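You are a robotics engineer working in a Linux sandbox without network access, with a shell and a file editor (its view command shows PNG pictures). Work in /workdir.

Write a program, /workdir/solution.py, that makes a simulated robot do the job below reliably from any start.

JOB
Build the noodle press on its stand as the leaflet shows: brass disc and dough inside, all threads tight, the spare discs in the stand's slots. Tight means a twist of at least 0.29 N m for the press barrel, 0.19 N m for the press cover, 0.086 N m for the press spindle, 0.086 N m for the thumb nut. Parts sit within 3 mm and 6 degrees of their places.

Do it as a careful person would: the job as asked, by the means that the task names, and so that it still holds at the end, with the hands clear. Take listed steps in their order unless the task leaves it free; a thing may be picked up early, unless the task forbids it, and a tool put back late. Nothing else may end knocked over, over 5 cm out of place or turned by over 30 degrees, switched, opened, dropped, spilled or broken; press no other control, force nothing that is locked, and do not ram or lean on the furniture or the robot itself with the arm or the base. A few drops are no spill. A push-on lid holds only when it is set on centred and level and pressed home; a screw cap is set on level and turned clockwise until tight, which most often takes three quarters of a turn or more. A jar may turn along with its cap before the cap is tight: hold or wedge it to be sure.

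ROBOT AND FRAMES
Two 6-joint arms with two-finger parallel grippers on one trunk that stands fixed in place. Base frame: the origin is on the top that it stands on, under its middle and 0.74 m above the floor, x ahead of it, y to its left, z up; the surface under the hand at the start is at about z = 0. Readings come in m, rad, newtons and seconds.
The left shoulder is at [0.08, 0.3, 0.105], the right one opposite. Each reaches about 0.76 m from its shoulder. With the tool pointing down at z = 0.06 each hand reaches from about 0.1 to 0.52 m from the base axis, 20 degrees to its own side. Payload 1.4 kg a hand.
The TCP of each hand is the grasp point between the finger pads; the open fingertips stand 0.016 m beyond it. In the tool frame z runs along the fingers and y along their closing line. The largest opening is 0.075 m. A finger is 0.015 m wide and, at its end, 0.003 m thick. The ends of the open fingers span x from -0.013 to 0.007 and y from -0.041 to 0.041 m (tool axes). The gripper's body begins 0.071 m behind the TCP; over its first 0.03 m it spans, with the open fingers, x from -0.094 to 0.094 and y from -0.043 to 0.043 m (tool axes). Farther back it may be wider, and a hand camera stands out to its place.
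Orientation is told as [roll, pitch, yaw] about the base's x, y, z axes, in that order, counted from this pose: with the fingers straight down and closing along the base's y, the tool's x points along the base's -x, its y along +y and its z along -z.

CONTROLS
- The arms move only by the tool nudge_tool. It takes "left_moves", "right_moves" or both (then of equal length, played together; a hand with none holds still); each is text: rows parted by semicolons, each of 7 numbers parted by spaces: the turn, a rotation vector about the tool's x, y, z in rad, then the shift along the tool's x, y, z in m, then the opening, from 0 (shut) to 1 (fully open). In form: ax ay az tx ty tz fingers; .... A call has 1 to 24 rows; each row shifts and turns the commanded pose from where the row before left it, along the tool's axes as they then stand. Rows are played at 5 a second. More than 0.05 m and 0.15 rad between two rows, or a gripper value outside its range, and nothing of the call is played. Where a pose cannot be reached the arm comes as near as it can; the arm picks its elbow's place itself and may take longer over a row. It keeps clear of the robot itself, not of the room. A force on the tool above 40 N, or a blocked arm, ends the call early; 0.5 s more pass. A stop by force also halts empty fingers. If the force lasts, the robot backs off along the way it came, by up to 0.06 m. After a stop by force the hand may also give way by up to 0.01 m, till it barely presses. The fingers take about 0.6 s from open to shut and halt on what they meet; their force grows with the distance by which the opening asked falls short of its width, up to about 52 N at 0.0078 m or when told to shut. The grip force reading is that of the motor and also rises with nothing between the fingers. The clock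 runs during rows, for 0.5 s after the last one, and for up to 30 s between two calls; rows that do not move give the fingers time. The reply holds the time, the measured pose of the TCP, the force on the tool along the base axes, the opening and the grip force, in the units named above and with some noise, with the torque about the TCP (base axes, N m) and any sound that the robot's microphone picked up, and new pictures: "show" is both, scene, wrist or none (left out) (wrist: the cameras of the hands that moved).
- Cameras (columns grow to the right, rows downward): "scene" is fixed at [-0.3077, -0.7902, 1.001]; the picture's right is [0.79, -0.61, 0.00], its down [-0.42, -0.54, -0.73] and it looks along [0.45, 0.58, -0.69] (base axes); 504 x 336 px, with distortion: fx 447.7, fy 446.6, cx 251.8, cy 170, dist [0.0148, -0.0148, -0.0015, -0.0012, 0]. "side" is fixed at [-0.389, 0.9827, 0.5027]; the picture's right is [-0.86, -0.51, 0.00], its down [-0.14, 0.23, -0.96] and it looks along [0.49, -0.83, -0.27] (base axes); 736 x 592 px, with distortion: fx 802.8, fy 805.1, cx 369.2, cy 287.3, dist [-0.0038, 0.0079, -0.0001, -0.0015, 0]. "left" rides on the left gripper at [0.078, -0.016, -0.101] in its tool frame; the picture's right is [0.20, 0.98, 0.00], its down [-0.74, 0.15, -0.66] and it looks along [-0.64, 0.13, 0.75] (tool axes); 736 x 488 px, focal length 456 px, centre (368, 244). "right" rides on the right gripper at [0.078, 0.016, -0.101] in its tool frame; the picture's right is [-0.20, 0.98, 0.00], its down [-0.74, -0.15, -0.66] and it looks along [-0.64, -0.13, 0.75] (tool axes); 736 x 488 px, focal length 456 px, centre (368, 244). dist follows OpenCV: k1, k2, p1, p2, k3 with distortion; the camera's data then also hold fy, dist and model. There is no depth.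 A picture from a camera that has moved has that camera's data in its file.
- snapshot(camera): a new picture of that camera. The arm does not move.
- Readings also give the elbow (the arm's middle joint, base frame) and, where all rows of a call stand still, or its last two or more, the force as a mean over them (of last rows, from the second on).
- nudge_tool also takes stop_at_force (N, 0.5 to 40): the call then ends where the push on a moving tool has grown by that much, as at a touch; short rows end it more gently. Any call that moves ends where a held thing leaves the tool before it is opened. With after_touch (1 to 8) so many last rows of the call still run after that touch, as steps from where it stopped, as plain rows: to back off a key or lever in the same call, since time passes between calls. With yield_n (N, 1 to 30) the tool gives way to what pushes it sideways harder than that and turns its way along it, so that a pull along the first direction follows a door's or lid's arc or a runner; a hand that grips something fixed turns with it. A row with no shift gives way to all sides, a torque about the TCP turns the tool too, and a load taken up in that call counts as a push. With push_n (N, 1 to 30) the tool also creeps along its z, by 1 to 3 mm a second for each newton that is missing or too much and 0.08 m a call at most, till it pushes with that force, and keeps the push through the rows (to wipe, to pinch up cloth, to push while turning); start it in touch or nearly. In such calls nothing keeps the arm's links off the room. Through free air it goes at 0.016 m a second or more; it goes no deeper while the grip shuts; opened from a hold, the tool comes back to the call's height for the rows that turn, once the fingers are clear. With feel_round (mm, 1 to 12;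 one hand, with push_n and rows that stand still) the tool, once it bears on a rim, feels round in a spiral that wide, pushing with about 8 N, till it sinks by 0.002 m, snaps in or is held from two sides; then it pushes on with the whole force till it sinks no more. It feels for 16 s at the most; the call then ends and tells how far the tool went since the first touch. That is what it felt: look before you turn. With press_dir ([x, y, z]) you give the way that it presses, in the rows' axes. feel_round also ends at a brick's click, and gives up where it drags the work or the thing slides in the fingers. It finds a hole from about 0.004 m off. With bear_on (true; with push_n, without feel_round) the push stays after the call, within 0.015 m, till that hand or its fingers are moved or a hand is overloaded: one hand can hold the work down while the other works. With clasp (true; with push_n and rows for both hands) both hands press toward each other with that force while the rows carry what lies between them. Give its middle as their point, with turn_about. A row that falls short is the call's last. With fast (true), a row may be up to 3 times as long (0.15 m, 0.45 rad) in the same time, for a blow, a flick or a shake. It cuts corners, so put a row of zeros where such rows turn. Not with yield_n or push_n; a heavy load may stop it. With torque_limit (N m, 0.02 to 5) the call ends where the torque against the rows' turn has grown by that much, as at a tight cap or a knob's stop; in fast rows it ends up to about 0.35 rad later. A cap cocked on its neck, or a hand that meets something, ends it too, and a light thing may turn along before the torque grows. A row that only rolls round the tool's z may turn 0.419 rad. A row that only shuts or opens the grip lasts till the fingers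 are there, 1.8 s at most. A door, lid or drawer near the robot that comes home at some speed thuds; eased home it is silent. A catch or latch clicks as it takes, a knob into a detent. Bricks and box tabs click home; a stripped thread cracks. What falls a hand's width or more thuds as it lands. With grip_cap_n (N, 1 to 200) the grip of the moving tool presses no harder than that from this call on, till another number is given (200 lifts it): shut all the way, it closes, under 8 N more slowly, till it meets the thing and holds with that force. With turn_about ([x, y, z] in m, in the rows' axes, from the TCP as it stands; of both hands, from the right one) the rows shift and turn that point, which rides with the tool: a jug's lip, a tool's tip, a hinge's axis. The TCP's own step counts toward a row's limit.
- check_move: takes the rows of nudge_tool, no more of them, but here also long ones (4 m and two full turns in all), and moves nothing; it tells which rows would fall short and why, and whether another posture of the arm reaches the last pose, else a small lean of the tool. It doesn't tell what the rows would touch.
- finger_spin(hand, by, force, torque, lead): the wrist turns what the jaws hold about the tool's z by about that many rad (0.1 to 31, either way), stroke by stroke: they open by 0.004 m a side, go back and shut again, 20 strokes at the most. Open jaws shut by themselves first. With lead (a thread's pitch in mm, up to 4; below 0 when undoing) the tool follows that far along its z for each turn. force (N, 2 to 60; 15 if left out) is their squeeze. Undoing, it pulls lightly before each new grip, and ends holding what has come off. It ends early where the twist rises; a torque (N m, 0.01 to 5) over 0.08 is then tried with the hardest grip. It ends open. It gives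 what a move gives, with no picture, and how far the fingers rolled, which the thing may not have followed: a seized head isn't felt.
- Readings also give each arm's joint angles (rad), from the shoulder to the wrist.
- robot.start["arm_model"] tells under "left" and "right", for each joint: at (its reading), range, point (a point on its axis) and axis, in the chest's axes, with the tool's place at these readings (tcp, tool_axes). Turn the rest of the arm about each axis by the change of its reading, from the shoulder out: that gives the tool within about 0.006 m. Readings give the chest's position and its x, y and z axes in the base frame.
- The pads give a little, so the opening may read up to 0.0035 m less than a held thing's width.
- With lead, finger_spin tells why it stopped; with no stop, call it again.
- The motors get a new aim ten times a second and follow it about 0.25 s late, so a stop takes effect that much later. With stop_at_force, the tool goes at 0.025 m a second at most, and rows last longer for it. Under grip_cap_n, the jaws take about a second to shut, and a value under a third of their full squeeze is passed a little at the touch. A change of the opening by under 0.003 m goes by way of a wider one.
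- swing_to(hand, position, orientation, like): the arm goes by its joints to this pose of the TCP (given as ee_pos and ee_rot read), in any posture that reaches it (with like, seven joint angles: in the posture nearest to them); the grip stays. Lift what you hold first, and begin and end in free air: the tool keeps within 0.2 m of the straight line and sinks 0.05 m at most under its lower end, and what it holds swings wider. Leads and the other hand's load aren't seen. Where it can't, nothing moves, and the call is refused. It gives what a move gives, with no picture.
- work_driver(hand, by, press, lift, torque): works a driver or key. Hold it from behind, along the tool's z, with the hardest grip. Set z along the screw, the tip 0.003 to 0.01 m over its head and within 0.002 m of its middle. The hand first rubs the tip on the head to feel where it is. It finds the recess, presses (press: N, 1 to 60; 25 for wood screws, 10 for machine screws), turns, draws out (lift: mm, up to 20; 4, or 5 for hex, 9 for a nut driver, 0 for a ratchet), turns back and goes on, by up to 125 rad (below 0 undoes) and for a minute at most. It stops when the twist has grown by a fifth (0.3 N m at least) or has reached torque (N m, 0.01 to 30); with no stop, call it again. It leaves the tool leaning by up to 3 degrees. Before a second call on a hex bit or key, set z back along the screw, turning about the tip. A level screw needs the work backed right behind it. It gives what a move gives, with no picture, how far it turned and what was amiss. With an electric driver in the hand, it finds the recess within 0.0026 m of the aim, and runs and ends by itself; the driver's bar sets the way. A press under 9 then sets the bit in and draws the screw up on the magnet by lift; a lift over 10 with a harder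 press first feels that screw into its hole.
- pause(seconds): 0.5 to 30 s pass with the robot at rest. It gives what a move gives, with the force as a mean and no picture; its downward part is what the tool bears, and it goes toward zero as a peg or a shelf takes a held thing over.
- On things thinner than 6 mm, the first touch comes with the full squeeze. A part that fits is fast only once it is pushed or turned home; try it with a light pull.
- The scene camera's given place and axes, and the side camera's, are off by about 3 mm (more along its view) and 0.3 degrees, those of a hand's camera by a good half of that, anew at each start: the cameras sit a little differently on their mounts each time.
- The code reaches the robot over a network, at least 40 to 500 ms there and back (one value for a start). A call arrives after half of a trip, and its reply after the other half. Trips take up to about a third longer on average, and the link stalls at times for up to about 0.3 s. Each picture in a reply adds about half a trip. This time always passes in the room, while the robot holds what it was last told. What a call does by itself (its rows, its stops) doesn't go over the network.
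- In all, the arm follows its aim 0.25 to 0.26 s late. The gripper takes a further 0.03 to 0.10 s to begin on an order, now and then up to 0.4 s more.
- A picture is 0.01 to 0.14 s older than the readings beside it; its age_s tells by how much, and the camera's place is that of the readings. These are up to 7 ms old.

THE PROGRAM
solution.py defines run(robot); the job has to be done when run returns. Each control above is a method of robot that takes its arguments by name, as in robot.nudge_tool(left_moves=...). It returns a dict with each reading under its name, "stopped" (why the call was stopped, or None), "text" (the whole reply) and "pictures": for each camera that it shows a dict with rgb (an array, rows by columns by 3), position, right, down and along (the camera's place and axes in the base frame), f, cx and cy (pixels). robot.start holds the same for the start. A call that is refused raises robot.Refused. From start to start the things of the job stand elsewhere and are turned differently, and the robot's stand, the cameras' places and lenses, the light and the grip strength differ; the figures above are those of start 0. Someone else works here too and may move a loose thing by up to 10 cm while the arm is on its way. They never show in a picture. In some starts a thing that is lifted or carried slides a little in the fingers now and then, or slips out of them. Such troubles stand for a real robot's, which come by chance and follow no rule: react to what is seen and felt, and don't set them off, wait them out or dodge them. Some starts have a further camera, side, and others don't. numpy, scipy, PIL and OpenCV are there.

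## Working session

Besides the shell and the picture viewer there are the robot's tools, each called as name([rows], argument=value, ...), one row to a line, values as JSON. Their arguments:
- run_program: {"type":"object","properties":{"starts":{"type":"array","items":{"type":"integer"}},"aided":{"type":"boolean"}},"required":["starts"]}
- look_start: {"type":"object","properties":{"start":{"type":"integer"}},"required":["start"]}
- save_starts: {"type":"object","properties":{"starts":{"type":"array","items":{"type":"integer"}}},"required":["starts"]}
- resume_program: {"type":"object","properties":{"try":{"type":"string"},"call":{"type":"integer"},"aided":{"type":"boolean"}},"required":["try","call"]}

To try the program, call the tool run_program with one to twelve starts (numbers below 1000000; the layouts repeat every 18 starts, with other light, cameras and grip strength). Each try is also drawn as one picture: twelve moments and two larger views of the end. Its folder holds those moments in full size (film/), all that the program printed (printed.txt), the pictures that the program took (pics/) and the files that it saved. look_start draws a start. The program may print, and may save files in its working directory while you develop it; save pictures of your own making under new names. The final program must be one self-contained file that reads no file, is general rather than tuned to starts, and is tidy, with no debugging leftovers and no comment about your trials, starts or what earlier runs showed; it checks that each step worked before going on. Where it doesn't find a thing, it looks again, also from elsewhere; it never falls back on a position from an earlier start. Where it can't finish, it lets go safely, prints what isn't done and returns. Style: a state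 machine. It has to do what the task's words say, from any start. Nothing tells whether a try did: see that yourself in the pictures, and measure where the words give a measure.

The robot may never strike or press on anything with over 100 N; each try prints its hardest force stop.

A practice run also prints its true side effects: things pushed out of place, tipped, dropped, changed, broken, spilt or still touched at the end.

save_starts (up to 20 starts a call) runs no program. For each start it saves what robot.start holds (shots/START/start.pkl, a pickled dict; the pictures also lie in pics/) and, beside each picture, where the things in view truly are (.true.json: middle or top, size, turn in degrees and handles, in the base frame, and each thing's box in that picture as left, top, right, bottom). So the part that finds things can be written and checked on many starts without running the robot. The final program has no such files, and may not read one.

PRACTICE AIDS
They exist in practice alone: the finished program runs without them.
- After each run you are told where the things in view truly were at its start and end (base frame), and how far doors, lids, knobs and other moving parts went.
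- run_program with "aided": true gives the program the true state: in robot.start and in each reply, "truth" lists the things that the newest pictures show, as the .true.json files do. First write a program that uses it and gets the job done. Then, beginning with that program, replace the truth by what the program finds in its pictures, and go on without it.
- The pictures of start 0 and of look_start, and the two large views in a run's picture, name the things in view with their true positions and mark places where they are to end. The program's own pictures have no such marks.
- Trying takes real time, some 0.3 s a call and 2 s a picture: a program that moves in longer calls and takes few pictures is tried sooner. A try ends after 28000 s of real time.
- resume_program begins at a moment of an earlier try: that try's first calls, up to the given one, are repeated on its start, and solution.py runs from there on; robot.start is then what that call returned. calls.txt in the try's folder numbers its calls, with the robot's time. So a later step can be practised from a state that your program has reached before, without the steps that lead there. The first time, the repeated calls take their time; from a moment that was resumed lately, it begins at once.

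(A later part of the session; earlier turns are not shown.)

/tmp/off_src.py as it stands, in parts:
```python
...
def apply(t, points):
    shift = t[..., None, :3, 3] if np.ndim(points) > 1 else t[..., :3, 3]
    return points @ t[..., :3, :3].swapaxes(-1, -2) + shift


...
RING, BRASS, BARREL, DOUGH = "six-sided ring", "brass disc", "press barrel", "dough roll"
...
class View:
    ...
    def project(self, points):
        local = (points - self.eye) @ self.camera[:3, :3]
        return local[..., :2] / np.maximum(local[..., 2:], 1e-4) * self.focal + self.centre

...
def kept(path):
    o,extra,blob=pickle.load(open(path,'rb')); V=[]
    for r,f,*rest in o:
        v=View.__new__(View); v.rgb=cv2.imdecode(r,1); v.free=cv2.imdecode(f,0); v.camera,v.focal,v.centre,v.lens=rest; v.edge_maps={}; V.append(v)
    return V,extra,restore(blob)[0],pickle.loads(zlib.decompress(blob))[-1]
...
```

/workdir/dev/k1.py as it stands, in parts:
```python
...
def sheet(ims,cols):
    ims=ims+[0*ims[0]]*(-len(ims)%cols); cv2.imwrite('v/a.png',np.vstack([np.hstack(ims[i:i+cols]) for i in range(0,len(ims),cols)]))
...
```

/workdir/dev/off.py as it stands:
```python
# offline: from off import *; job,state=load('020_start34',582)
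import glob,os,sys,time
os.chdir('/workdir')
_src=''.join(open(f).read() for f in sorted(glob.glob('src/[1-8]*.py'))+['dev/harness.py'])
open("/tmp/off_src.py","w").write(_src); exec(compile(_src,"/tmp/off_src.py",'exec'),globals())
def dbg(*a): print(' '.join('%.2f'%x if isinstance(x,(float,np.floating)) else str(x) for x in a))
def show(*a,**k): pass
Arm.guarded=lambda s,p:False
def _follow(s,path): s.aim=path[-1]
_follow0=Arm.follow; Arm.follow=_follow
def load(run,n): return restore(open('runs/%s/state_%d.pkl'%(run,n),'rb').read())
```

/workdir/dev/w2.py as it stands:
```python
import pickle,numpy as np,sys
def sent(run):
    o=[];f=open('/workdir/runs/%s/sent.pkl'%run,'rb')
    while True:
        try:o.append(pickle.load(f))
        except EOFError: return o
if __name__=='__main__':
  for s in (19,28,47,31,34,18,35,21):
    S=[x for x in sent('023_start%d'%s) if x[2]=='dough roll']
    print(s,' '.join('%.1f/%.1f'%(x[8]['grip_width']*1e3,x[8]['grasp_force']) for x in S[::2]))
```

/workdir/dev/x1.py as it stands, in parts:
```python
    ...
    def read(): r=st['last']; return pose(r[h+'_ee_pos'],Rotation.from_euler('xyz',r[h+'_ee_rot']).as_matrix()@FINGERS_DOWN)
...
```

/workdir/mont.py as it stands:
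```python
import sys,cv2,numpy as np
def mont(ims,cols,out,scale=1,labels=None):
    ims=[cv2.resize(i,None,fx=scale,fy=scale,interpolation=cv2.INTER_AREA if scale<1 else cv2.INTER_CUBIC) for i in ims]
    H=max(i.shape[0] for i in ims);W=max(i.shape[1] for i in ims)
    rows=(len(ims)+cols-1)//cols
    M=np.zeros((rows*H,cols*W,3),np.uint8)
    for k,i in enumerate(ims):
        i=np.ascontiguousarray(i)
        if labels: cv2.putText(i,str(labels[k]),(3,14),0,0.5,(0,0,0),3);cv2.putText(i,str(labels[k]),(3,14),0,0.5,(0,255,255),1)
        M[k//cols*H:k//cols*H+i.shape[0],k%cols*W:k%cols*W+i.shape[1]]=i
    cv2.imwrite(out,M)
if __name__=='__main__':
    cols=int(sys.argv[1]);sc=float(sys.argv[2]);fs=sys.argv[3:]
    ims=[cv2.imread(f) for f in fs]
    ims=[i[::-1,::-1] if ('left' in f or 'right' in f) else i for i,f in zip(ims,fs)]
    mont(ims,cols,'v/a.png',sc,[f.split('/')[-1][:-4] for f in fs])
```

run_program(starts=[41,42,44,45,38,53,48,51], aided=true)

```text
start 41: the program ran to its end; ended at 1672 s after 927 calls; force stops 0; side effects: none; picture: runs/024_start41/film.png
truly, at the start (base frame, m): six-sided ring middle [0.171, 0.206, 0.008], turned 45.0 degrees; brass disc middle [0.35, 0.165, 0.021], turned -90.0 degrees; steel disc middle [0.251, -0.03, 0.035], turned 180.0 degrees; copper disc middle [0.251, 0.03, 0.035], turned 180.0 degrees; black disc middle [0.251, 0.0, 0.035], turned 180.0 degrees; dough roll middle [0.267, 0.112, 0.04], turned 144.0 degrees; piston middle [0.423, 0.35, 0.012], turned 149.0 degrees; cross handle middle [0.295, -0.255, 0.025], turned 0.0 degrees; press barrel middle [0.315, 0.379, 0.024], turned -175.0 degrees; press cover middle [0.499, -0.271, 0.013], turned -77.0 degrees; press spindle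 middle [0.425, -0.255, 0.064], turned -90.0 degrees; thumb nut middle [0.164, 0.001, 0.01], turned -176.0 degrees; egg pakoda middle [0.368, 0.471, 0.025], turned 160.0 degrees; egg pakoda middle [0.444, 0.471, 0.025], turned -60.0 degrees; red chutney pot middle [0.528, 0.471, 0.026], turned -90.0 degrees; platter middle [0.45, 0.51, 0.006], turned -90.0 degrees
truly, at the end (base frame, m): six-sided ring middle [0.381, 0.026, 0.046], turned -34.0 degrees; brass disc middle [0.38, 0.027, 0.042], turned -109.0 degrees; steel disc middle [0.251, -0.029, 0.035], turned 180.0 degrees; copper disc middle [0.251, 0.031, 0.035], turned 180.0 degrees; black disc middle [0.251, 0.001, 0.035], turned 180.0 degrees; dough roll middle [0.267, 0.113, 0.04], turned 144.0 degrees; piston middle [0.423, 0.35, 0.012], turned 149.0 degrees; cross handle middle [0.295, -0.254, 0.025], turned 0.0 degrees; press barrel middle [0.381, 0.027, 0.086], turned 133.0 degrees; press cover middle [0.499, -0.271, 0.013], turned -77.0 degrees; press spindle middle [0.425, -0.254, 0.064], turned -90.0 degrees; thumb nut middle [0.164, 0.001, 0.01], turned -176.0 degrees; press stand middle [0.38, -0.019, 0.031], turned -91.0 degrees; bamboo parts board middle [0.34, 0.001, 0.02], turned -90.0 degrees; noodle press leaflet middle [0.59, 0.031, 0.133], turned -89.0 degrees
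"solution.py", line 2245, in budget_hook
    if job.setbacks>3 or job.states>40: raise RuntimeError('BUDGET')
                                        ^^^^^^^^^^^^^^^^^^^^^^^^^^^^
RuntimeError: BUDGET

start 42: the program ran to its end; ended at 1360 s after 927 calls; force stops 0; side effects: none; picture: runs/024_start42/film.png
truly, at the start (base frame, m): six-sided ring middle [0.247, 0.267, 0.02], turned -126.0 degrees; brass disc middle [0.35, 0.215, 0.021], turned -90.0 degrees; steel disc middle [0.251, 0.02, 0.035], turned -180.0 degrees; copper disc middle [0.251, 0.08, 0.035], turned 180.0 degrees; black disc middle [0.251, 0.05, 0.035], turned -180.0 degrees; dough roll middle [0.153, 0.161, 0.028], turned -75.0 degrees; piston middle [0.202, 0.121, 0.021], turned 85.0 degrees; cross handle middle [0.295, -0.205, 0.025], turned 0.0 degrees; press barrel middle [0.5, 0.406, 0.024], turned 172.0 degrees; press cover middle [0.421, -0.304, 0.013], turned -52.0 degrees; press spindle middle [0.425, -0.205, 0.064], turned -90.0 degrees; thumb nut middle [0.24, -0.157, 0.022], turned -31.0 degrees; noodle press leaflet middle [0.596, 0.139, 0.133], turned -87.0 degrees; egg pakoda middle [0.368, 0.521, 0.025], turned 160.0 degrees; egg pakoda middle [0.444, 0.521, 0.025], turned -60.0 degrees; red chutney pot middle [0.528, 0.521, 0.026], turned -90.0 degrees
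truly, at the end (base frame, m): six-sided ring middle [0.381, 0.074, 0.046], turned 146.0 degrees; brass disc middle [0.381, 0.073, 0.042], turned 29.0 degrees; steel disc middle [0.251, 0.02, 0.035], turned 180.0 degrees; copper disc middle [0.251, 0.08, 0.035], turned 180.0 degrees; black disc middle [0.251, 0.05, 0.035], turned 180.0 degrees; dough roll middle [0.153, 0.161, 0.028], turned -75.0 degrees; piston middle [0.192, 0.121, 0.018], turned 82.0 degrees; cross handle middle [0.295, -0.205, 0.025], turned 0.0 degrees; press barrel middle [0.38, 0.074, 0.086], turned -179.0 degrees; press cover middle [0.421, -0.304, 0.013], turned -52.0 degrees; press spindle middle [0.425, -0.206, 0.064], turned -90.0 degrees; thumb nut middle [0.24, -0.157, 0.022], turned -31.0 degrees; press stand middle [0.38, 0.029, 0.031], turned -91.0 degrees; bamboo parts board middle [0.34, 0.049, 0.02], turned -90.0 degrees; noodle press leaflet middle [0.596, 0.139, 0.133], turned -87.0 degrees
"solution.py", line 2245, in budget_hook
    if job.setbacks>3 or job.states>40: raise RuntimeError('BUDGET')
                                        ^^^^^^^^^^^^^^^^^^^^^^^^^^^^
RuntimeError: BUDGET

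start 44: the program ran to its end; ended at 1515 s after 937 calls; force stops 0; side effects: none; picture: runs/024_start44/film.png
truly, at the start (base frame, m): six-sided ring middle [0.407, 0.162, 0.017], turned 145.0 degrees; brass disc middle [0.35, 0.015, 0.021], turned -90.0 degrees; steel disc middle [0.251, -0.18, 0.035], turned -180.0 degrees; copper disc middle [0.251, -0.12, 0.035], turned -180.0 degrees; black disc middle [0.251, -0.15, 0.035], turned -180.0 degrees; dough roll middle [0.302, 0.204, 0.028], turned 4.0 degrees; piston middle [0.16, -0.064, 0.012], turned -142.0 degrees; cross handle middle [0.295, -0.405, 0.025], turned 0.0 degrees; press barrel middle [0.187, 0.186, 0.024], turned 28.0 degrees; press cover middle [0.331, -0.484, 0.013], turned 125.0 degrees; press spindle middle [0.425, -0.405, 0.064], turned -90.0 degrees; thumb nut middle [0.509, -0.435, 0.01], turned 115.0 degrees; egg pakoda middle [0.368, 0.321, 0.025], turned 160.0 degrees; egg pakoda middle [0.444, 0.321, 0.025], turned -60.0 degrees; platter middle [0.45, 0.36, 0.006], turned -90.0 degrees; egg pakoda middle [0.368, 0.399, 0.025], turned 90.0 degrees
truly, at the end (base frame, m): six-sided ring middle [0.382, -0.125, 0.046], turned 26.0 degrees; brass disc middle [0.381, -0.126, 0.042], turned -48.0 degrees; steel disc middle [0.252, -0.18, 0.035], turned 180.0 degrees; copper disc middle [0.252, -0.12, 0.035], turned 180.0 degrees; black disc middle [0.252, -0.15, 0.035], turned 180.0 degrees; dough roll middle [0.302, 0.204, 0.028], turned 4.0 degrees; piston middle [0.16, -0.064, 0.012], turned -142.0 degrees; cross handle middle [0.295, -0.405, 0.025], turned 0.0 degrees; press barrel middle [0.383, -0.125, 0.086], turned -87.0 degrees; press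 cover middle [0.331, -0.484, 0.013], turned 125.0 degrees; press spindle middle [0.425, -0.405, 0.064], turned -90.0 degrees; thumb nut middle [0.509, -0.435, 0.01], turned 115.0 degrees; press stand middle [0.381, -0.17, 0.031], turned -91.0 degrees; bamboo parts board middle [0.341, -0.15, 0.02], turned -90.0 degrees; noodle press leaflet middle [0.587, -0.136, 0.133], turned -90.0 degrees; egg pakoda middle [0.368, 0.321, 0.025], turned 160.0 degrees
"solution.py", line 2245, in budget_hook
    if job.setbacks>3 or job.states>40: raise RuntimeError('BUDGET')
                                        ^^^^^^^^^^^^^^^^^^^^^^^^^^^^
RuntimeError: BUDGET

start 45: the program ran to its end; ended at 529 s after 378 calls; force stops 0; side effects: none; picture: runs/024_start45/film.png
truly, at the start (base frame, m): six-sided ring middle [0.222, 0.198, 0.02], turned 30.0 degrees; brass disc middle [0.3, 0.065, 0.021], turned -90.0 degrees; steel disc middle [0.201, -0.13, 0.035], turned 180.0 degrees; copper disc middle [0.201, -0.07, 0.035], turned 180.0 degrees; black disc middle [0.201, -0.1, 0.035], turned 180.0 degrees; dough roll middle [0.13, -0.002, 0.028], turned -149.0 degrees; piston middle [0.388, 0.061, 0.024], turned -144.0 degrees; cross handle middle [0.245, -0.355, 0.025], turned 0.0 degrees; press barrel middle [0.316, 0.23, 0.043], turned -91.0 degrees; press cover middle [0.246, -0.29, 0.025], turned -156.0 degrees; press spindle middle [0.375, -0.355, 0.064], turned -90.0 degrees; thumb nut middle [0.395, -0.433, 0.01], turned 60.0 degrees; egg pakoda middle [0.394, 0.371, 0.025], turned -60.0 degrees; red chutney pot middle [0.478, 0.371, 0.026], turned -90.0 degrees; egg pakoda middle [0.318, 0.371, 0.025], turned 160.0 degrees; platter middle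 [0.4, 0.41, 0.006], turned -90.0 degrees
truly, at the end (base frame, m): six-sided ring middle [0.33, -0.075, 0.046], turned -34.0 degrees; brass disc middle [0.33, -0.076, 0.042], turned -110.0 degrees; steel disc middle [0.201, -0.13, 0.035], turned 180.0 degrees; copper disc middle [0.201, -0.07, 0.035], turned 180.0 degrees; black disc middle [0.201, -0.1, 0.035], turned 180.0 degrees; dough roll middle [0.13, -0.002, 0.028], turned -149.0 degrees; piston middle [0.388, 0.061, 0.024], turned -144.0 degrees; cross handle middle [0.245, -0.355, 0.025], turned 0.0 degrees; press barrel middle [0.33, -0.075, 0.085], turned 74.0 degrees; press cover middle [0.246, -0.29, 0.025], turned -156.0 degrees; press spindle middle [0.375, -0.355, 0.064], turned -90.0 degrees; thumb nut middle [0.395, -0.433, 0.01], turned 60.0 degrees; press stand middle [0.33, -0.12, 0.031], turned -91.0 degrees; bamboo parts board middle [0.29, -0.1, 0.02], turned -90.0 degrees; noodle press leaflet middle [0.548, -0.151, 0.133], turned -90.0 degrees; egg pakoda middle [0.318, 0.371, 0.025], turned 160.0 degrees
Setback in check: the press barrel doesn't sit in its place
Setback in check: the press barrel doesn't sit in its place
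Setback in check: the press barrel doesn't sit in its place
Setback in check: the press barrel doesn't sit in its place
"solution.py", line 2245, in budget_hook
    if job.setbacks>3 or job.states>40: raise RuntimeError('BUDGET')
                                        ^^^^^^^^^^^^^^^^^^^^^^^^^^^^
RuntimeError: BUDGET

start 38: the program ran to its end; ended at 415 s after 317 calls; force stops 0; side effects: wj sev dough is still touched; picture: runs/024_start38/film.png
truly, at the start (base frame, m): six-sided ring middle [0.184, 0.2, 0.015], turned -94.0 degrees; brass disc middle [0.35, 0.115, 0.021], turned -90.0 degrees; steel disc middle [0.251, -0.08, 0.035], turned 180.0 degrees; copper disc middle [0.251, -0.02, 0.035], turned 180.0 degrees; black disc middle [0.251, -0.05, 0.035], turned 180.0 degrees; dough roll middle [0.162, 0.038, 0.019], turned -93.0 degrees; piston middle [0.279, 0.092, 0.024], turned -27.0 degrees; cross handle middle [0.295, -0.305, 0.025], turned 0.0 degrees; press barrel middle [0.251, 0.295, 0.043], turned -42.0 degrees; press cover middle [0.158, -0.124, 0.013], turned -123.0 degrees; press spindle middle [0.425, -0.305, 0.064], turned -90.0 degrees; thumb nut middle [0.387, -0.255, 0.022], turned 178.0 degrees; egg pakoda middle [0.368, 0.421, 0.025], turned 160.0 degrees; egg pakoda middle [0.444, 0.421, 0.025], turned -60.0 degrees; red chutney pot middle [0.528, 0.421, 0.026], turned -90.0 degrees; platter middle [0.45, 0.46, 0.006], turned -90.0 degrees
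truly, at the end (base frame, m): six-sided ring middle [0.379, -0.025, 0.046], turned -155.0 degrees; brass disc middle [0.379, -0.025, 0.042], turned -110.0 degrees; steel disc middle [0.251, -0.08, 0.035], turned 180.0 degrees; copper disc middle [0.251, -0.02, 0.035], turned 180.0 degrees; black disc middle [0.251, -0.05, 0.035], turned 180.0 degrees; dough roll middle [0.163, 0.037, 0.018], turned -92.0 degrees; piston middle [0.279, 0.092, 0.024], turned -27.0 degrees; cross handle middle [0.295, -0.305, 0.025], turned 0.0 degrees; press barrel middle [0.379, -0.025, 0.085], turned 92.0 degrees; press cover middle [0.158, -0.124, 0.013], turned -123.0 degrees; press spindle middle [0.425, -0.305, 0.064], turned -90.0 degrees; thumb nut middle [0.387, -0.255, 0.022], turned 178.0 degrees; bamboo parts board middle [0.34, -0.05, 0.02], turned -90.0 degrees; egg pakoda middle [0.368, 0.421, 0.025], turned 160.0 degrees; egg pakoda middle [0.444, 0.421, 0.025], turned -60.0 degrees; press stand middle [0.378, -0.07, 0.031], turned -91.0 degrees
Setback in pick: stopped in row 1 (right hand): the held thing left the tool; the commanded pose is now the measured one
Setback in recover: stopped in row 1 (right hand): the held thing left the tool; the commanded pose is now the measured one
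Setback in pick: stopped in row 1 (right hand): the held thing left the tool; the commanded pose is now the measured one
Setback in pick: stopped in row 1 (right hand): the held thing left the tool; the commanded pose is now the measured one
"solution.py", line 2245, in budget_hook
    if job.setbacks>3 or job.states>40: raise RuntimeError('BUDGET')
                                        ^^^^^^^^^^^^^^^^^^^^^^^^^^^^
RuntimeError: BUDGET

start 53: the program ran to its end; ended at 2257 s after 1259 calls; force stops 0; side effects: wj sev dough broken; wj disc star is still touched; picture: runs/024_start53/film.png
truly, at the start (base frame, m): six-sided ring middle [0.273, 0.001, 0.02], turned -177.0 degrees; brass disc middle [0.35, 0.065, 0.021], turned -90.0 degrees; steel disc middle [0.251, -0.13, 0.035], turned 180.0 degrees; copper disc middle [0.251, -0.07, 0.035], turned 180.0 degrees; black disc middle [0.251, -0.1, 0.035], turned 180.0 degrees; dough roll middle [0.521, 0.151, 0.028], turned -145.0 degrees; piston middle [0.472, 0.225, 0.012], turned 25.0 degrees; cross handle middle [0.295, -0.355, 0.025], turned 0.0 degrees; press barrel middle [0.165, 0.004, 0.043], turned -126.0 degrees; press cover middle [0.331, -0.441, 0.013], turned 84.0 degrees; press spindle middle [0.425, -0.355, 0.064], turned -90.0 degrees; thumb nut middle [0.25, -0.413, 0.015], turned 164.0 degrees; egg pakoda middle [0.368, 0.371, 0.025], turned 160.0 degrees; egg pakoda middle [0.444, 0.371, 0.025], turned -60.0 degrees; platter middle [0.45, 0.41, 0.006], turned -90.0 degrees; red chutney pot middle [0.528, 0.371, 0.026], turned -90.0 degrees
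truly, at the end (base frame, m): six-sided ring middle [0.381, -0.075, 0.046], turned -150.0 degrees; steel disc middle [0.383, -0.134, 0.072], turned -1.0 degrees; copper disc middle [0.251, -0.07, 0.035], turned 180.0 degrees; black disc middle [0.251, -0.1, 0.035], turned 180.0 degrees; dough roll middle [0.381, -0.075, 0.071], turned -171.0 degrees; piston middle [0.382, -0.075, 0.11], turned -2.0 degrees; cross handle middle [0.381, -0.075, 0.209], turned 128.0 degrees; press barrel middle [0.381, -0.075, 0.085], turned 54.0 degrees; press cover middle [0.381, -0.075, 0.13], turned 45.0 degrees; press spindle middle [0.381, -0.075, 0.174], turned -49.0 degrees; thumb nut middle [0.381, -0.075, 0.224], turned -55.0 degrees; press stand middle [0.381, -0.119, 0.031], turned -90.0 degrees; bamboo parts board middle [0.34, -0.1, 0.02], turned -90.0 degrees; noodle press leaflet middle [0.582, -0.178, 0.133], turned -90.0 degrees
Setback in pick: stopped in row 1 (left hand): the held thing left the tool; the commanded pose is now the measured one
Setback in check: the steel disc doesn't sit in its place
Setback in check: the steel disc doesn't sit in its place
Setback in insert: the steel disc doesn't go in
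Setback in insert: the steel disc doesn't go in
"solution.py", line 2245, in budget_hook
    if job.setbacks>3 or job.states>40: raise RuntimeError('BUDGET')
                                        ^^^^^^^^^^^^^^^^^^^^^^^^^^^^
RuntimeError: BUDGET

start 48: the program ran to its end; ended at 1556 s after 920 calls; force stops 0; side effects: none; picture: runs/024_start48/film.png
truly, at the start (base frame, m): six-sided ring middle [0.176, 0.132, 0.02], turned -86.0 degrees; brass disc middle [0.3, 0.165, 0.021], turned -90.0 degrees; steel disc middle [0.201, -0.03, 0.035], turned 180.0 degrees; copper disc middle [0.201, 0.03, 0.035], turned 180.0 degrees; black disc middle [0.201, 0.0, 0.035], turned 180.0 degrees; dough roll middle [0.236, 0.354, 0.028], turned -145.0 degrees; piston middle [0.371, 0.35, 0.012], turned 178.0 degrees; cross handle middle [0.245, -0.255, 0.025], turned 0.0 degrees; press barrel middle [0.317, 0.357, 0.024], turned -2.0 degrees; press cover middle [0.435, -0.32, 0.019], turned -36.0 degrees; press spindle middle [0.375, -0.255, 0.064], turned -90.0 degrees; thumb nut middle [0.142, -0.186, 0.01], turned 79.0 degrees; egg pakoda middle [0.394, 0.471, 0.025], turned -60.0 degrees; red chutney pot middle [0.478, 0.471, 0.026], turned -90.0 degrees; egg pakoda middle [0.318, 0.471, 0.025], turned 160.0 degrees; platter middle [0.4, 0.51, 0.006], turned -90.0 degrees
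truly, at the end (base frame, m): six-sided ring middle [0.331, 0.025, 0.046], turned -94.0 degrees; brass disc middle [0.33, 0.026, 0.042], turned -53.0 degrees; steel disc middle [0.201, -0.03, 0.035], turned 180.0 degrees; copper disc middle [0.201, 0.03, 0.035], turned 180.0 degrees; black disc middle [0.201, 0.0, 0.035], turned 180.0 degrees; dough roll middle [0.236, 0.354, 0.028], turned -145.0 degrees; piston middle [0.371, 0.35, 0.012], turned 178.0 degrees; cross handle middle [0.245, -0.255, 0.025], turned 0.0 degrees; press barrel middle [0.331, 0.025, 0.086], turned -92.0 degrees; press cover middle [0.434, -0.321, 0.019], turned -36.0 degrees; press spindle middle [0.375, -0.255, 0.064], turned -90.0 degrees; thumb nut middle [0.142, -0.186, 0.01], turned 79.0 degrees; press stand middle [0.33, -0.02, 0.031], turned -91.0 degrees; bamboo parts board middle [0.29, 0.0, 0.02], turned -90.0 degrees; noodle press leaflet middle [0.546, 0.0, 0.133], turned -88.0 degrees
"solution.py", line 2245, in budget_hook
    if job.setbacks>3 or job.states>40: raise RuntimeError('BUDGET')
                                        ^^^^^^^^^^^^^^^^^^^^^^^^^^^^
RuntimeError: BUDGET

start 51: the program ran to its end; ended at 444 s after 335 calls; force stops 0; side effects: wj sev dough broken; picture: runs/024_start51/film.png
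truly, at the start (base frame, m): six-sided ring middle [0.262, 0.015, 0.02], turned -90.0 degrees; brass disc middle [0.35, 0.015, 0.021], turned -90.0 degrees; steel disc middle [0.251, -0.18, 0.035], turned -180.0 degrees; copper disc middle [0.251, -0.12, 0.035], turned -180.0 degrees; black disc middle [0.251, -0.15, 0.035], turned -180.0 degrees; dough roll middle [0.166, -0.06, 0.018], turned -91.0 degrees; piston middle [0.357, 0.186, 0.012], turned 158.0 degrees; cross handle middle [0.295, -0.405, 0.025], turned 0.0 degrees; press barrel middle [0.232, 0.095, 0.055], turned 81.0 degrees; press cover middle [0.177, -0.363, 0.013], turned -34.0 degrees; press spindle middle [0.425, -0.405, 0.064], turned -90.0 degrees; thumb nut middle [0.37, -0.359, 0.022], turned -94.0 degrees; egg pakoda middle [0.368, 0.321, 0.025], turned 160.0 degrees; egg pakoda middle [0.444, 0.321, 0.025], turned -60.0 degrees; platter middle [0.45, 0.36, 0.006], turned -90.0 degrees; egg pakoda middle [0.368, 0.399, 0.025], turned 90.0 degrees
truly, at the end (base frame, m): six-sided ring middle [0.38, -0.125, 0.046], turned -94.0 degrees; brass disc middle [0.38, -0.124, 0.042], turned -108.0 degrees; steel disc middle [0.251, -0.18, 0.035], turned 180.0 degrees; copper disc middle [0.251, -0.12, 0.035], turned 180.0 degrees; black disc middle [0.251, -0.15, 0.035], turned 180.0 degrees; dough roll middle [0.167, -0.061, 0.018], turned -91.0 degrees; piston middle [0.357, 0.186, 0.012], turned 158.0 degrees; cross handle middle [0.295, -0.405, 0.025], turned 0.0 degrees; press barrel middle [0.38, -0.125, 0.085], turned -101.0 degrees; press cover middle [0.177, -0.363, 0.013], turned -34.0 degrees; press spindle middle [0.425, -0.405, 0.064], turned -90.0 degrees; thumb nut middle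 [0.37, -0.359, 0.022], turned -94.0 degrees; press stand middle [0.38, -0.17, 0.031], turned -90.0 degrees; bamboo parts board middle [0.34, -0.15, 0.02], turned -90.0 degrees; noodle press leaflet middle [0.593, -0.071, 0.133], turned -90.0 degrees
Setback in pick: stopped in row 1 (left hand): the held thing left the tool; the commanded pose is now the measured one
Setback in pick: stopped in row 1 (right hand): the held thing left the tool; the commanded pose is now the measured one
Setback in pick: stopped in row 1 (left hand): the held thing left the tool; the commanded pose is now the measured one
Setback in pick: the dough roll isn't where it was
"solution.py", line 2245, in budget_hook
    if job.setbacks>3 or job.states>40: raise RuntimeError('BUDGET')
                                        ^^^^^^^^^^^^^^^^^^^^^^^^^^^^
RuntimeError: BUDGET
```

```bash
cd /workdir; awk '/== insert press barrel/{f=1} f' runs/024_start41/log.txt | grep -v -E "creep|cal " | cut -c1-140 | head -64; for r in 42 44 48 45 38 53 51; do echo $r $(grep -E "gauge|stroke [0-9.]+ (True|False)" runs/024_start$r/log.txt | head -18 | awk '{if($3=="gauge")printf "g%s/%s ",$4,$5; else printf "%s%s ",$4,substr($5,1,1)}'); done
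```

```text
 209   313 == insert press barrel real 340
 214   322   TRUTH  barrel [378  22  60 146] yaw -33 tilt 179 ed ring [379  24  38  54] yaw -30 tilt 0
 218   326   lowered -3.31 [-1.09  1.04 -2.72  0.14  0.02  0.13]
 218   326   TRUTH  barrel [378  24  51 136] yaw -33 tilt 179 ed ring [379  24  38  54] yaw -30 tilt 0
 218   326 == start_thread press barrel real 348
 219   327 first turn 10.00 [-0.84  1.45 -3.5 ] 0.04
 219   327   TRUTH  barrel [378  24  49 135] yaw -42 tilt 179
 222   332 == take_stance press barrel real 353
 224   332   aligned 0.00 0 [0. 0. 0. 0. 0. 0.]
 224   332   aligned 0.00 0 [0. 0. 0. 0. 0. 0.]
 224   332   sight 0.65 66 [-2.41  0.29 -6.54 -0.12 -0.56  0.02]
 224   332   aligned 0.49 616 [-0.09 -0.69 -1.02 -0.02 -0.26  0.02]
 224   332   aligned 0.70 127 [-0.95 -0.17 -0.27  0.01  0.03  0.01]
 224   332   sight 0.68 236 [-1.26 -1.4  -5.18 -1.25  1.17  0.02]
 224   332 sighted [-0.64 -0.34 -5.61 -0.63  0.36  0.02] +- [0.84 1.33 0.69 0.5  0.52 0.91]
 224   332 gauge 4.69 0.60
 224   332 stroke 2.11 left pitch 37.00 140.00
 224   332 way 61.40 False 6
 227   338 way 54.34 False 11
 230   342 == screw press barrel real 363
 234   356 stroke 0.39 False 140.00 T 0.03 w 45.80
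 234   356   TRUTH  barrel [380  23  43 128] yaw 178 tilt 180 s stand [380 -20  12  49] yaw -90 tilt 0
 239   371 stroke 0.78 False 140.00 T 0.07 w 46.90
 239   371   TRUTH  barrel [380  24  43 129] yaw 39 tilt 179 s stand [380 -20  12  49] yaw -90 tilt 0
 244   387 stroke 1.17 False 140.00 T 0.07 w 45.80
 244   387   TRUTH  barrel [380  23  43 129] yaw -98 tilt 179 s stand [380 -20  12  49] yaw -90 tilt 0
 248   390   aligned 0.55 158 [-0.55 -0.59  0.13 -0.08  0.08 -0.15]
 248   390   aligned 0.45 55 [ 0.06 -0.05  0.02  0.01 -0.03 -0.02]
 248   390   sight 0.55 236 [ 0.97  0.36  1.67  0.93 -0.31 -0.42]
 248   390   aligned 0.57 634 [ 3.12  0.39  2.52  0.25 -0.28 -0.29]
 248   390   aligned 0.61 130 [-0.47 -0.4  -0.11  0.01  0.   -0.01]
 248   390   sight 0.66 235 [-1.83 -2.86  2.53 -0.84  1.39 -0.24]
 248   390 sighted [ 0.87 -0.49  1.17  0.08  0.46 -0.21] +- [0.31 0.42 0.33 0.49 0.49 0.89]
 248   390 gauge 4.14 0.56
 249   395 == screw press barrel real 441
 253   409 stroke 1.56 False 140.00 T 0.08 w 46.20
 253   409   TRUTH  barrel [380  23  43 129] yaw 122 tilt 179 s stand [380 -20  12  49] yaw -90 tilt 0
 258   425 stroke 1.94 False 140.00 T 0.12 w 46.50
 258   425   TRUTH  barrel [380  24  43 129] yaw -13 tilt 179 s stand [380 -20  12  49] yaw -90 tilt 0
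 263   440 stroke 2.33 False 140.00 T 0.09 w 45.10
 263   440   TRUTH  barrel [380  23  43 129] yaw -154 tilt 179 s stand [380 -20  12  49] yaw -90 tilt 0
 267   443   aligned 0.56 183 [-0.51 -0.52 -0.03 -0.16  0.09 -0.18]
 267   443   aligned 0.44 54 [ 0.03 -0.07  0.02  0.01 -0.03 -0.02]
 267   443   sight 0.55 236 [ 1.07 -0.2   1.58  0.9  -0.22 -0.35]
 267   443   aligned 0.58 633 [ 3.62  0.48  2.84  0.29 -0.22 -0.35]
 267   443   aligned 0.58 130 [-0.51 -0.45 -0.1   0.01  0.02 -0.01]
 267   443   sight 0.67 235 [-1.95 -3.19  2.51 -0.93  1.48 -0.26]
 267   443 sighted [ 0.95 -0.78  1.19  0.03  0.53 -0.21] +- [0.31 0.41 0.33 0.49 0.49 0.89]
 267   443 gauge 4.15 0.56
 268   448 == screw press barrel real 527
 272   457   !! stopped in row 11 (left hand): the torque grew by the amount asked; the commanded pose is now the measured one
 272   457 stroke 2.53 True 70.50 T -0.09 w 46.50
 272   457   TRUTH  barrel [380  24  43 129] yaw 135 tilt 179 s stand [380 -20  12  49] yaw -90 tilt 0
 276   460   aligned 0.52 286 [-0.55 -0.42 -0.49  0.16 -0.07  0.03]
 276   460   aligned 0.42 49 [-0.58  0.25  0.38  0.01  0.    0.01]
 276   460   sight 0.50 237 [-0.95  0.03 -0.6   0.64  0.96  0.21]
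 276   460   aligned 0.58 632 [ 3.45  0.34  2.45  0.27 -0.21 -0.33]
 276   460   aligned 0.61 130 [-0.44 -0.26 -0.12  0.01  0.01 -0.01]
 276   460   sight 0.36 234 [-0.75 -1.44 -0.24 -1.69  1.67 -0.18]
 276   460 sighted [-0.08 -0.51 -0.93 -0.34  1.09  0.14] +- [0.41 0.29 0.38 0.5  0.51 0.89]
 276   460 gauge 3.98 0.40
 277   463 == tighten press barrel real 545
 280   469 twist 2 0.07 [1.3, -2.2, 9.2] 0.36
 280   469   TRUTH  barrel [381  25  43 128] yaw 133 tilt 180 s stand [380 -20  12  49] yaw -90 tilt 0 ed ring [380  25  38  54] yaw -34 til
42 g3.78/0.51 0.36F 0.72F 1.08F g4.19/0.52 1.44F 1.81F 1.98T g1.23/0.39 2.34F 2.70F 3.06F g4.13/0.52 3.43F 3.79F 4.15F g4.42/0.51 4.51F
44 g4.62/0.61 0.44F 0.89F 1.33F g3.96/0.51 1.78F 2.22F 2.67F g4.27/0.51 3.11F 3.56F 4.00F g4.01/0.52 4.44F 4.89F 5.33F g4.02/0.52 5.78F
48 g4.16/0.58 0.42F 0.83F 1.25F g3.82/0.52 1.67F 2.08F 2.50F g4.02/0.52 2.92F 3.33F 3.75F g3.88/0.55 4.17F 4.58F 5.00F g3.84/0.54 5.42F
45 g9.24/0.51 0.44F 0.89F 1.33F g6.11/0.44 1.78F 2.22F 2.28T g3.85/0.44 g1.88/0.41 2.28T g3.37/0.49 g2.04/0.43 2.28T g3.36/0.49 g1.69/0.44 2.28T g3.49/0.49
38 g7.87/0.52 0.39F 0.78F 1.17F g13.13/0.39 1.56F 1.94F 2.28T g2.70/0.51
53 g10.03/0.56 0.36F 0.72F 1.08F g6.33/0.47 1.44F 1.81F 2.17F g4.41/0.47 2.27T g4.39/0.53 g77.52/0.49 0.36F 0.72F 1.08F g75.28/0.47 1.44F 1.81F
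51 g7.12/0.49 0.39F 0.78F 1.17F g5.46/0.50 1.56F 1.94F 2.28T g3.50/0.53
```

```bash
cd /workdir/dev; python3 - <<'E'
from w2 import sent
import re
for s in (38,53,51):
    L=open('/workdir/runs/024_start%d/log.txt'%s).read().split('\n'); n=[int(l[:4]) for l in L if '== pick dough' in l][0]
    print(s,' '.join('%d:%.1f/%.1f'%(x[0],x[8]['grip_width']*1e3,x[8]['grasp_force']) for x in sent('024_start%d'%s) if n<x[0]<n+50 and x[8]['grip_width']<0.05))
E
```

```text
38 280:41.6/0.1 281:37.6/0.7 282:36.9/0.0 283:33.8/2.0 284:33.8/1.7 285:45.8/0.0 286:45.8/0.0 297:40.9/0.0 298:42.0/0.1 299:33.8/2.8 300:32.5/10.2 301:31.4/4.5 302:44.5/0.1 303:44.5/0.0 314:41.4/0.1
53 285:42.2/0.0 286:38.2/0.1 287:34.2/0.1 288:33.6/0.5 289:45.8/0.1 290:45.8/0.0 301:40.9/0.3 302:36.1/0.2 303:31.0/37.1 304:30.6/2.1 305:30.4/1.5 306:30.4/1.6 309:30.4/1.0 311:30.4/1.5 319:30.4/1.3 320:30.4/1.8 321:30.4/1.8
51 288:42.2/0.1 289:38.1/0.1 290:37.5/0.0 291:32.2/2.6 292:49.3/0.1 293:49.3/0.0 295:49.3/0.0 306:43.4/0.0 307:37.5/0.0 308:33.8/1.6 309:33.8/1.4 310:45.9/0.0 311:45.9/0.1 313:45.9/0.1
```

```bash
cd /workdir/dev; python3 - <<'E'
from w2 import sent
import re,glob,os
for r in sorted(glob.glob('/workdir/runs/02[34]_*')):
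    r=os.path.basename(r)
    L=open('/workdir/runs/%s/log.txt'%r).read().split('\n'); n=[int(l[:4]) for l in L if '== pick dough' in l]
    if not n or r in('024_start53',): continue
    n=n[0] if r<'024' else n[-2]
    print(r,' '.join('%d:%.1f/%.1f'%(x[0],x[8]['grip_width']*1e3,x[8]['grasp_force']) for x in sent(r) if n<x[0]<n+34 and x[8]['grip_width']<0.05))
E
cd ..; ls runs/024_start41/*refit* | head; ls runs/024_start41/pics | head -3; cat dm.py; cat dev/k1.py
```

```text
023_start18 291:31.3/4.2 292:31.3/4.0 295:31.3/3.9 297:31.3/3.8 305:31.3/3.5 306:31.3/4.1 307:31.3/4.0 308:31.3/4.0 309:31.3/4.1 310:31.3/4.6 311:31.3/3.9
023_start19 293:31.4/4.2 294:31.4/4.2 297:31.4/3.9 299:31.4/3.9 307:31.4/3.9 308:31.4/4.1 309:31.4/3.5 310:31.4/4.2 311:31.4/3.6 312:31.4/4.1 313:31.4/4.0
023_start21 288:31.3/4.4 289:31.6/4.6 292:31.6/4.4 294:31.6/4.0 302:31.6/4.1 303:31.6/4.1 304:31.6/4.1 305:31.6/4.3 306:31.6/4.4 307:31.6/4.5 308:31.6/4.4
023_start28 431:31.6/3.5 432:31.6/4.7 435:31.6/3.8 437:31.6/4.1 445:31.6/3.9 446:31.6/4.3 447:31.6/4.5 448:31.6/3.7 449:31.6/4.3 450:31.6/4.3 451:31.6/4.5
023_start31 298:29.5/7.6 299:29.5/7.2 302:29.5/7.5 304:29.5/7.4 312:29.5/7.8 313:29.5/8.1 314:29.5/7.2 315:29.5/7.7 316:29.5/7.6 317:29.5/7.8 318:29.5/8.1
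023_start34 284:31.8/4.0 285:31.8/3.4 288:31.8/4.5 290:31.8/4.2 298:31.8/3.4 299:31.8/4.0 300:31.8/3.7 301:31.8/5.0 302:31.8/4.6 303:31.8/3.9 304:31.8/3.7
023_start35 282:33.1/2.2 283:25.9/16.0 286:24.5/6.9 288:24.5/6.0 296:24.5/6.7 297:24.5/6.7 298:24.5/6.6 299:24.5/6.9 300:24.5/6.8 301:24.5/7.0 302:24.5/6.1
023_start47 288:31.8/3.9 289:31.8/3.7 292:31.8/3.3 294:31.8/3.9 302:31.8/3.6 303:31.8/4.1 304:31.8/3.8 305:31.8/3.6 306:31.8/3.7 307:31.8/3.8 308:31.8/3.1
024_start38 297:40.9/0.0 298:42.0/0.1 299:33.8/2.8 300:32.5/10.2 301:31.4/4.5 302:44.5/0.1 303:44.5/0.0 314:41.4/0.1 315:37.4/0.3 316:34.0/1.8 317:33.1/15.8
024_start51 313:45.9/0.1 326:41.2/0.1 327:37.2/0.1 328:34.4/0.1 329:34.4/0.1 330:46.5/0.0 331:46.5/0.1
runs/024_start41/d0099_001_refit.jpg
runs/024_start41/d0101_002_refit.jpg
runs/024_start41/d0141_011_refit.jpg
runs/024_start41/d0143_012_refit.jpg
runs/024_start41/d0188_019_refit.jpg
runs/024_start41/d0190_020_refit.jpg
000_left.json
000_left.png
000_right.json
# dm.py run pattern [cols] [scale]: montage of debug crops
import sys,glob,cv2,re
from mont import mont
fs=[f for r in sys.argv[1].split(',') for f in sorted(glob.glob(f'runs/{r}/d*.jpg')) if re.search(sys.argv[2],f.split('/')[-1])]
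ims=[]
for f in fs:
    im=cv2.imread(f); ims+=[im[:,k:k+320] for k in range(0,im.shape[1],320)]
print(len(ims)); mont(ims[-36:],int(sys.argv[3]) if len(sys.argv)>3 else 4,'v/a.png',float(sys.argv[4]) if len(sys.argv)>4 else 1)
from off import *
def crop(v,c,rad,items,n=240):
    r=rad*v.focal[0]/norm(c-v.eye); sc=n/2/r; u=v.project(c)
    M=np.array([[sc,0,n/2-sc*u[0]],[0,sc,n/2-sc*u[1]]]); im=cv2.warpAffine(np.ascontiguousarray(v.rgb[:,:,::-1]),M,(n,n),flags=cv2.INTER_CUBIC)
    for k,(s,p) in enumerate(items[:1]):
        q,_=v.contour(s,p); q=q[v.sees(q,items[:k]+items[k+1:])]
        for w in v.project(q)*sc+M[:,2]: cv2.circle(im,(int(round(w[0])),int(round(w[1]))),1,(0,255,0),-1)
    return np.ascontiguousarray(im[::-1,::-1])
def sheet(ims,cols):
    ims=ims+[0*ims[0]]*(-len(ims)%cols); cv2.imwrite('v/a.png',np.vstack([np.hstack(ims[i:i+cols]) for i in range(0,len(ims),cols)]))
if __name__=='__main__':
  ims=[]
  for f in sorted(glob.glob('runs/%s/k_%s_*.pkl'%(sys.argv[1],sys.argv[2]))):
    V,seat,job,T=kept(f)
    if sys.argv[3] in job.step.name:
        ims+=[crop(v,apply(seat,job.step.kind.middle),0.045,[(job.step.kind.shape,seat)]+job.room.things([job.step.name]),200) for v in V]
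  sheet(ims[:24],6)
```

```bash
cd /workdir/dev; export OMP_NUM_THREADS=1 OPENBLAS_NUM_THREADS=1; cat > q7.py <<'E'
from k1 import *
ims=[]
for s in (41,48,53,45):
  for f in sorted(glob.glob('runs/024_start%d/k_aim_*.pkl'%s)):
    V,g,job,T=kept(f)
    if job.step.name==BARREL:
        for v in V[:2]:
            c=apply(g,job.step.kind.middle); n=380; r=0.06*v.focal[0]/norm(c-v.eye); sc=n/2/r; u=v.project(c)
            M=np.array([[sc,0,n/2-sc*u[0]],[0,sc,n/2-sc*u[1]]]); ims.append(cv2.warpAffine(np.ascontiguousarray(v.rgb[:,:,::-1]),M,(n,n),flags=cv2.INTER_CUBIC)[::-1,::-1])
sheet(ims,4)
E
python3 q7.py
```

```text
(no output)
```

View /workdir/v/a.png

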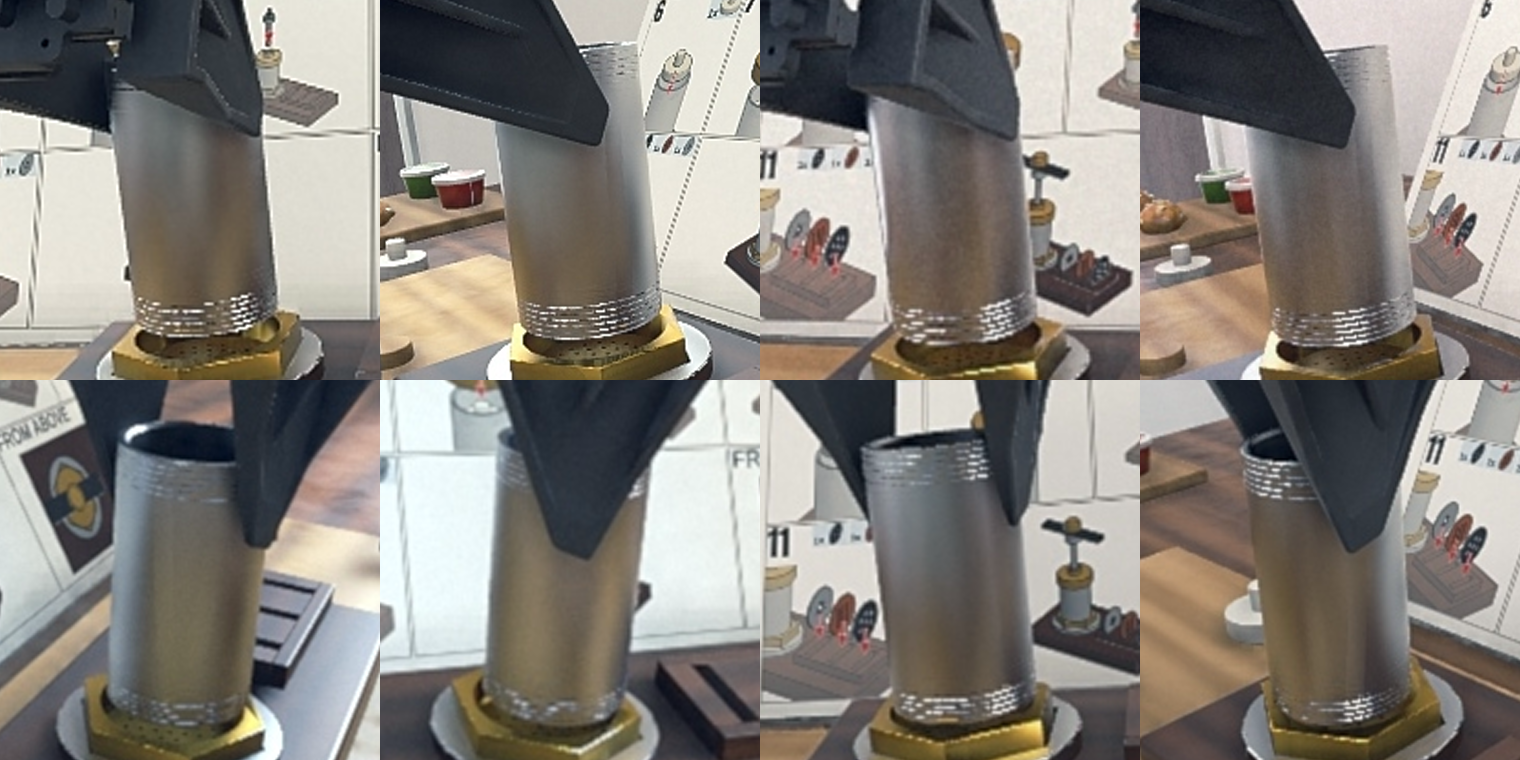

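```bash
cd /workdir; for r in 41 42 44 48 45 38; do echo "== $r"; awk '/== insert press barrel/{f=1} /== take_stance/{if(f)exit} f' runs/024_start$r/log.txt | grep -E "TRUTH|lowered|first" | cut -c1-80; awk '/== take_stance press barrel/{f=1} f' runs/024_start$r/log.txt | grep -E -A1 "stroke [0-9.]+ (True|False)|twist (10|20|30|40) " | grep -v "^--" | awk '{gsub(/[\[\]]/," "); if($3=="TRUTH")printf "z%s y%s t%s| ",$7,$10,$12; else if($3=="twist") printf "tw%s:%s ",$4,$5; else printf "%s%s T%s ",$4,substr($5,1,1),$8}' | cut -c1-560; echo; done
```

```text
== 41
 214   322   TRUTH  barrel [378  22  60 146] yaw -33 tilt 179 ed ring [379  24  
 218   326   lowered -3.31 [-1.09  1.04 -2.72  0.14  0.02  0.13]
 218   326   TRUTH  barrel [378  24  51 136] yaw -33 tilt 179 ed ring [379  24  
 219   327 first turn 10.00 [-0.84  1.45 -3.5 ] 0.04
 219   327   TRUTH  barrel [378  24  49 135] yaw -42 tilt 179
0.39F T0.03 z43 y178 t180| 0.78F T0.07 z43 y39 t179| 1.17F T0.07 z43 y-98 t179| 1.56F T0.08 z43 y122 t179| 1.94F T0.12 z43 y-13 t179| 2.33F T0.09 z43 y-154 t179| 2.53T T-0.09 z43 y135 t179| tw10:0.11 z43 y125 t180| tw20:0.14 z43 y115 t180| tw30:0.20 z43 y106 t180| tw40:0.15 z43 y95 t180| 2.92F T0.04 z43 y-46 t179| 3.31F T0.09 z43 y176 t179| 3.70F T0.05 z43 y35 t180| 4.08F T0.07 z43 y-103 t180| 4.47F T0.09 z43 y117 t180| 4.86F T0.06 z43 y-23 t179| tw10:0.13 z43 y-34 t180| tw20:0.19 z43 y-43 t180| tw30:0.14 z43 y-54 t180| tw40:0.17 z43 y-63 t179| 5.25F T0.

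== 42
 197   227   TRUTH  barrel [381  76  59 144] yaw -136 tilt 180 ed ring [380  76 
 202   231   lowered -5.79 [ 0.11  0.63 -4.17  0.11 -0.08 -0.01]
 202   231   TRUTH  barrel [381  76  47 133] yaw -136 tilt 180 ed ring [380  76 
 203   232 first turn 0.00 [-1.26  0.54 -8.11] 0.01
 203   232   TRUTH  barrel [380  76  43 129] yaw -136 tilt 180
0.36F T0.04 z43 y95 t179| 0.72F T0.09 z43 y-34 t179| 1.08F T0.00 z43 y-164 t179| 1.44F T0.08 z43 y66 t179| 1.81F T0.08 z43 y-62 t179| 1.98T T-0.05 z43 y-125 t179| tw10:0.19 z43 y-135 t180| tw20:0.15 z43 y-144 t180| tw30:0.14 z43 y-154 t180| tw40:0.17 z43 y-164 t180| 2.34F T0.05 z43 y66 t179| 2.70F T0.04 z43 y-63 t179| 3.06F T0.06 z43 y168 t180| 3.43F T0.07 z43 y38 t180| 3.79F T0.03 z43 y-89 t180| 4.15F T0.04 z43 y145 t180| tw10:0.09 z43 y137 t180| tw20:0.15 z43 y127 t180| tw30:0.15 z43 y116 t180| tw40:0.16 z43 y106 t180| 4.51F T0.05 z43 y-24 t179| 4.87F 

== 44
 208   250   TRUTH  barrel [ 382 -126   58  143] yaw 47 tilt 179 ed ring [ 380 -
 212   253   lowered -3.29 [ 2.09 -3.26  3.51 -0.91 -0.47  0.09]
 213   258   TRUTH  barrel [ 383 -129   53  140] yaw 47 tilt 178 ed ring [ 381 -
 213   258   lowered -3.27 [ 2.07 -5.18  4.29 -1.34 -0.72 -0.24]
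 214   264   TRUTH  barrel [ 383 -129   53  140] yaw 47 tilt 178 ed ring [ 381 -
 214   264   lowered -3.26 [ 2.98 -4.28  4.4  -1.34 -0.84 -0.3 ]
 215   269   TRUTH  barrel [ 385 -129   53  140] yaw 47 tilt 178 ed ring [ 381 -
 215   269   lowered -3.25 [ 3.77 -4.32  3.99 -1.26 -0.81  0.08]
 216   274   TRUTH  barrel [ 381 -126   45  130] yaw 47 tilt 180 ed ring [ 381 -
 216   274   lowered -3.23 [ 0.    0.   -4.79  0.18  0.11 -0.  ]
 216   274   TRUTH  barrel [ 381 -126   45  130] yaw 47 tilt 180 ed ring [ 381 -
 217   278 first turn 90.00 [ 0.97  0.1  -4.2 ] 0.02
 217   278   TRUTH  barrel [ 378 -125   45  131] yaw -43 tilt 179
0.44F T0.04 z43 y158 t180| 0.89F T0.03 z43 y-2 t180| 1.33F T0.02 z43 y-162 t180| 1.78F T0.02 z43 y37 t179| 2.22F T0.04 z43 y-124 t179| 2.67F T0.07 z43 y76 t180| 3.11F T0.03 z43 y-83 t180| 3.56F T0.06 z43 y116 t179| 4.00F T0.04 z43 y-43 t180| 4.44F T0.06 z43 y158 t179| 4.89F T0.07 z43 y-2 t179| 5.33F T0.10 z43 y-159 t179| tw10:0.13 z43 y-167 t179| tw20:0.14 z43 y-177 t179| tw30:0.15 z43 y173 t179| tw40:0.16 z43 y163 t180| 5.78F T0.06 z43 y5 t178| 6.22F T0.08 z43 y-154 t179| 6.67F T0.10 z43 y48 t178| tw10:0.16 z43 y39 t179| tw20:0.11 z43 y29 t179| tw30:0.1

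== 48
 194   258   TRUTH  barrel [330  26  60 146] yaw 23 tilt 180 ed ring [330  26  3
 200   264   lowered -8.31 [ 1.83 -1.47 -0.12 -1.02 -0.84  0.48]
 200   264   TRUTH  barrel [332  25  52 138] yaw 24 tilt 179 ed ring [331  25  3
 201   268 first turn 90.00 [ 1.    0.63 -8.55] 0.05
 201   268   TRUTH  barrel [330  26  44 130] yaw -66 tilt 179
0.42F T0.09 z43 y145 t180| 0.83F T0.15 z43 y-6 t180| 1.25F T0.12 z43 y-156 t180| 1.67F T0.10 z43 y53 t180| 2.08F T0.09 z43 y-97 t180| 2.50F T0.07 z43 y111 t180| 2.92F T0.06 z43 y-41 t180| 3.33F T0.06 z43 y169 t180| 3.75F T0.07 z43 y18 t180| 4.17F T0.10 z43 y-132 t180| 4.58F T0.09 z43 y77 t180| 5.00F T0.07 z43 y-72 t180| tw10:0.15 z43 y-81 t180| tw20:0.15 z43 y-91 t180| tw30:0.09 z43 y-102 t180| tw40:0.14 z43 y-111 t180| 5.42F T0.08 z43 y101 t180| 5.83F T0.08 z43 y-47 t180| 6.25F T0.09 z43 y165 t180| tw10:0.10 z43 y156 t180| tw20:0.08 z43 y146 t180| tw30:

== 45
 201   276   TRUTH  barrel [329 -75  56 141] yaw -89 tilt 0 ed ring [330 -74  38
 207   282   lowered -8.29 [ 0.44 -0.73 -0.93 -0.57 -0.32 -0.3 ]
 207   282   TRUTH  barrel [329 -75  48 133] yaw -89 tilt 0 ed ring [329 -75  38
 208   286 first turn 90.00 [ 1.07 -1.12 -1.22] 0.14
 208   286   TRUTH  barrel [329 -75  47 134] yaw -178 tilt 1
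0.44F T0.09 z47 y23 t0| 0.89F T0.10 z46 y-137 t0| 1.33F T0.10 z45 y65 t0| 1.78F T0.13 z44 y-95 t0| 2.22F T0.10 z43 y106 t1| 2.28T T-0.06 z43 y86 t0| tw10:0.41 z43 y80 t0| 2.28T T-0.03 z43 y76 t0| tw10:0.18 z43 y76 t0| 2.28T T-0.08 z43 y78 t0| tw10:0.27 z43 y75 t0| 2.28T T-0.06 z43 y76 t0| tw10:0.12 z43 y74 t0| 

== 38
 195   237   TRUTH  barrel [381 -25  55 140] yaw -73 tilt 0 ed ring [381 -24  38
 200   241   lowered -5.79 [ 0.75  0.24  0.01 -0.17 -0.33 -0.17]
 200   241   TRUTH  barrel [380 -24  48 133] yaw -73 tilt 0 ed ring [380 -24  38
 201   246 first turn 90.00 [ 0.17  0.48 -0.16] 0.12
 201   246   TRUTH  barrel [379 -25  48 133] yaw -162 tilt 1
0.39F T0.10 z47 y58 t0| 0.78F T0.08 z46 y-81 t0| 1.17F T0.08 z45 y139 t0| 1.56F T0.08 z44 y-1 t0| 1.94F T0.09 z44 y-140 t0| 2.28T T-0.17 z43 y100 t0| tw10:0.53 z43 y93 t0| 
```

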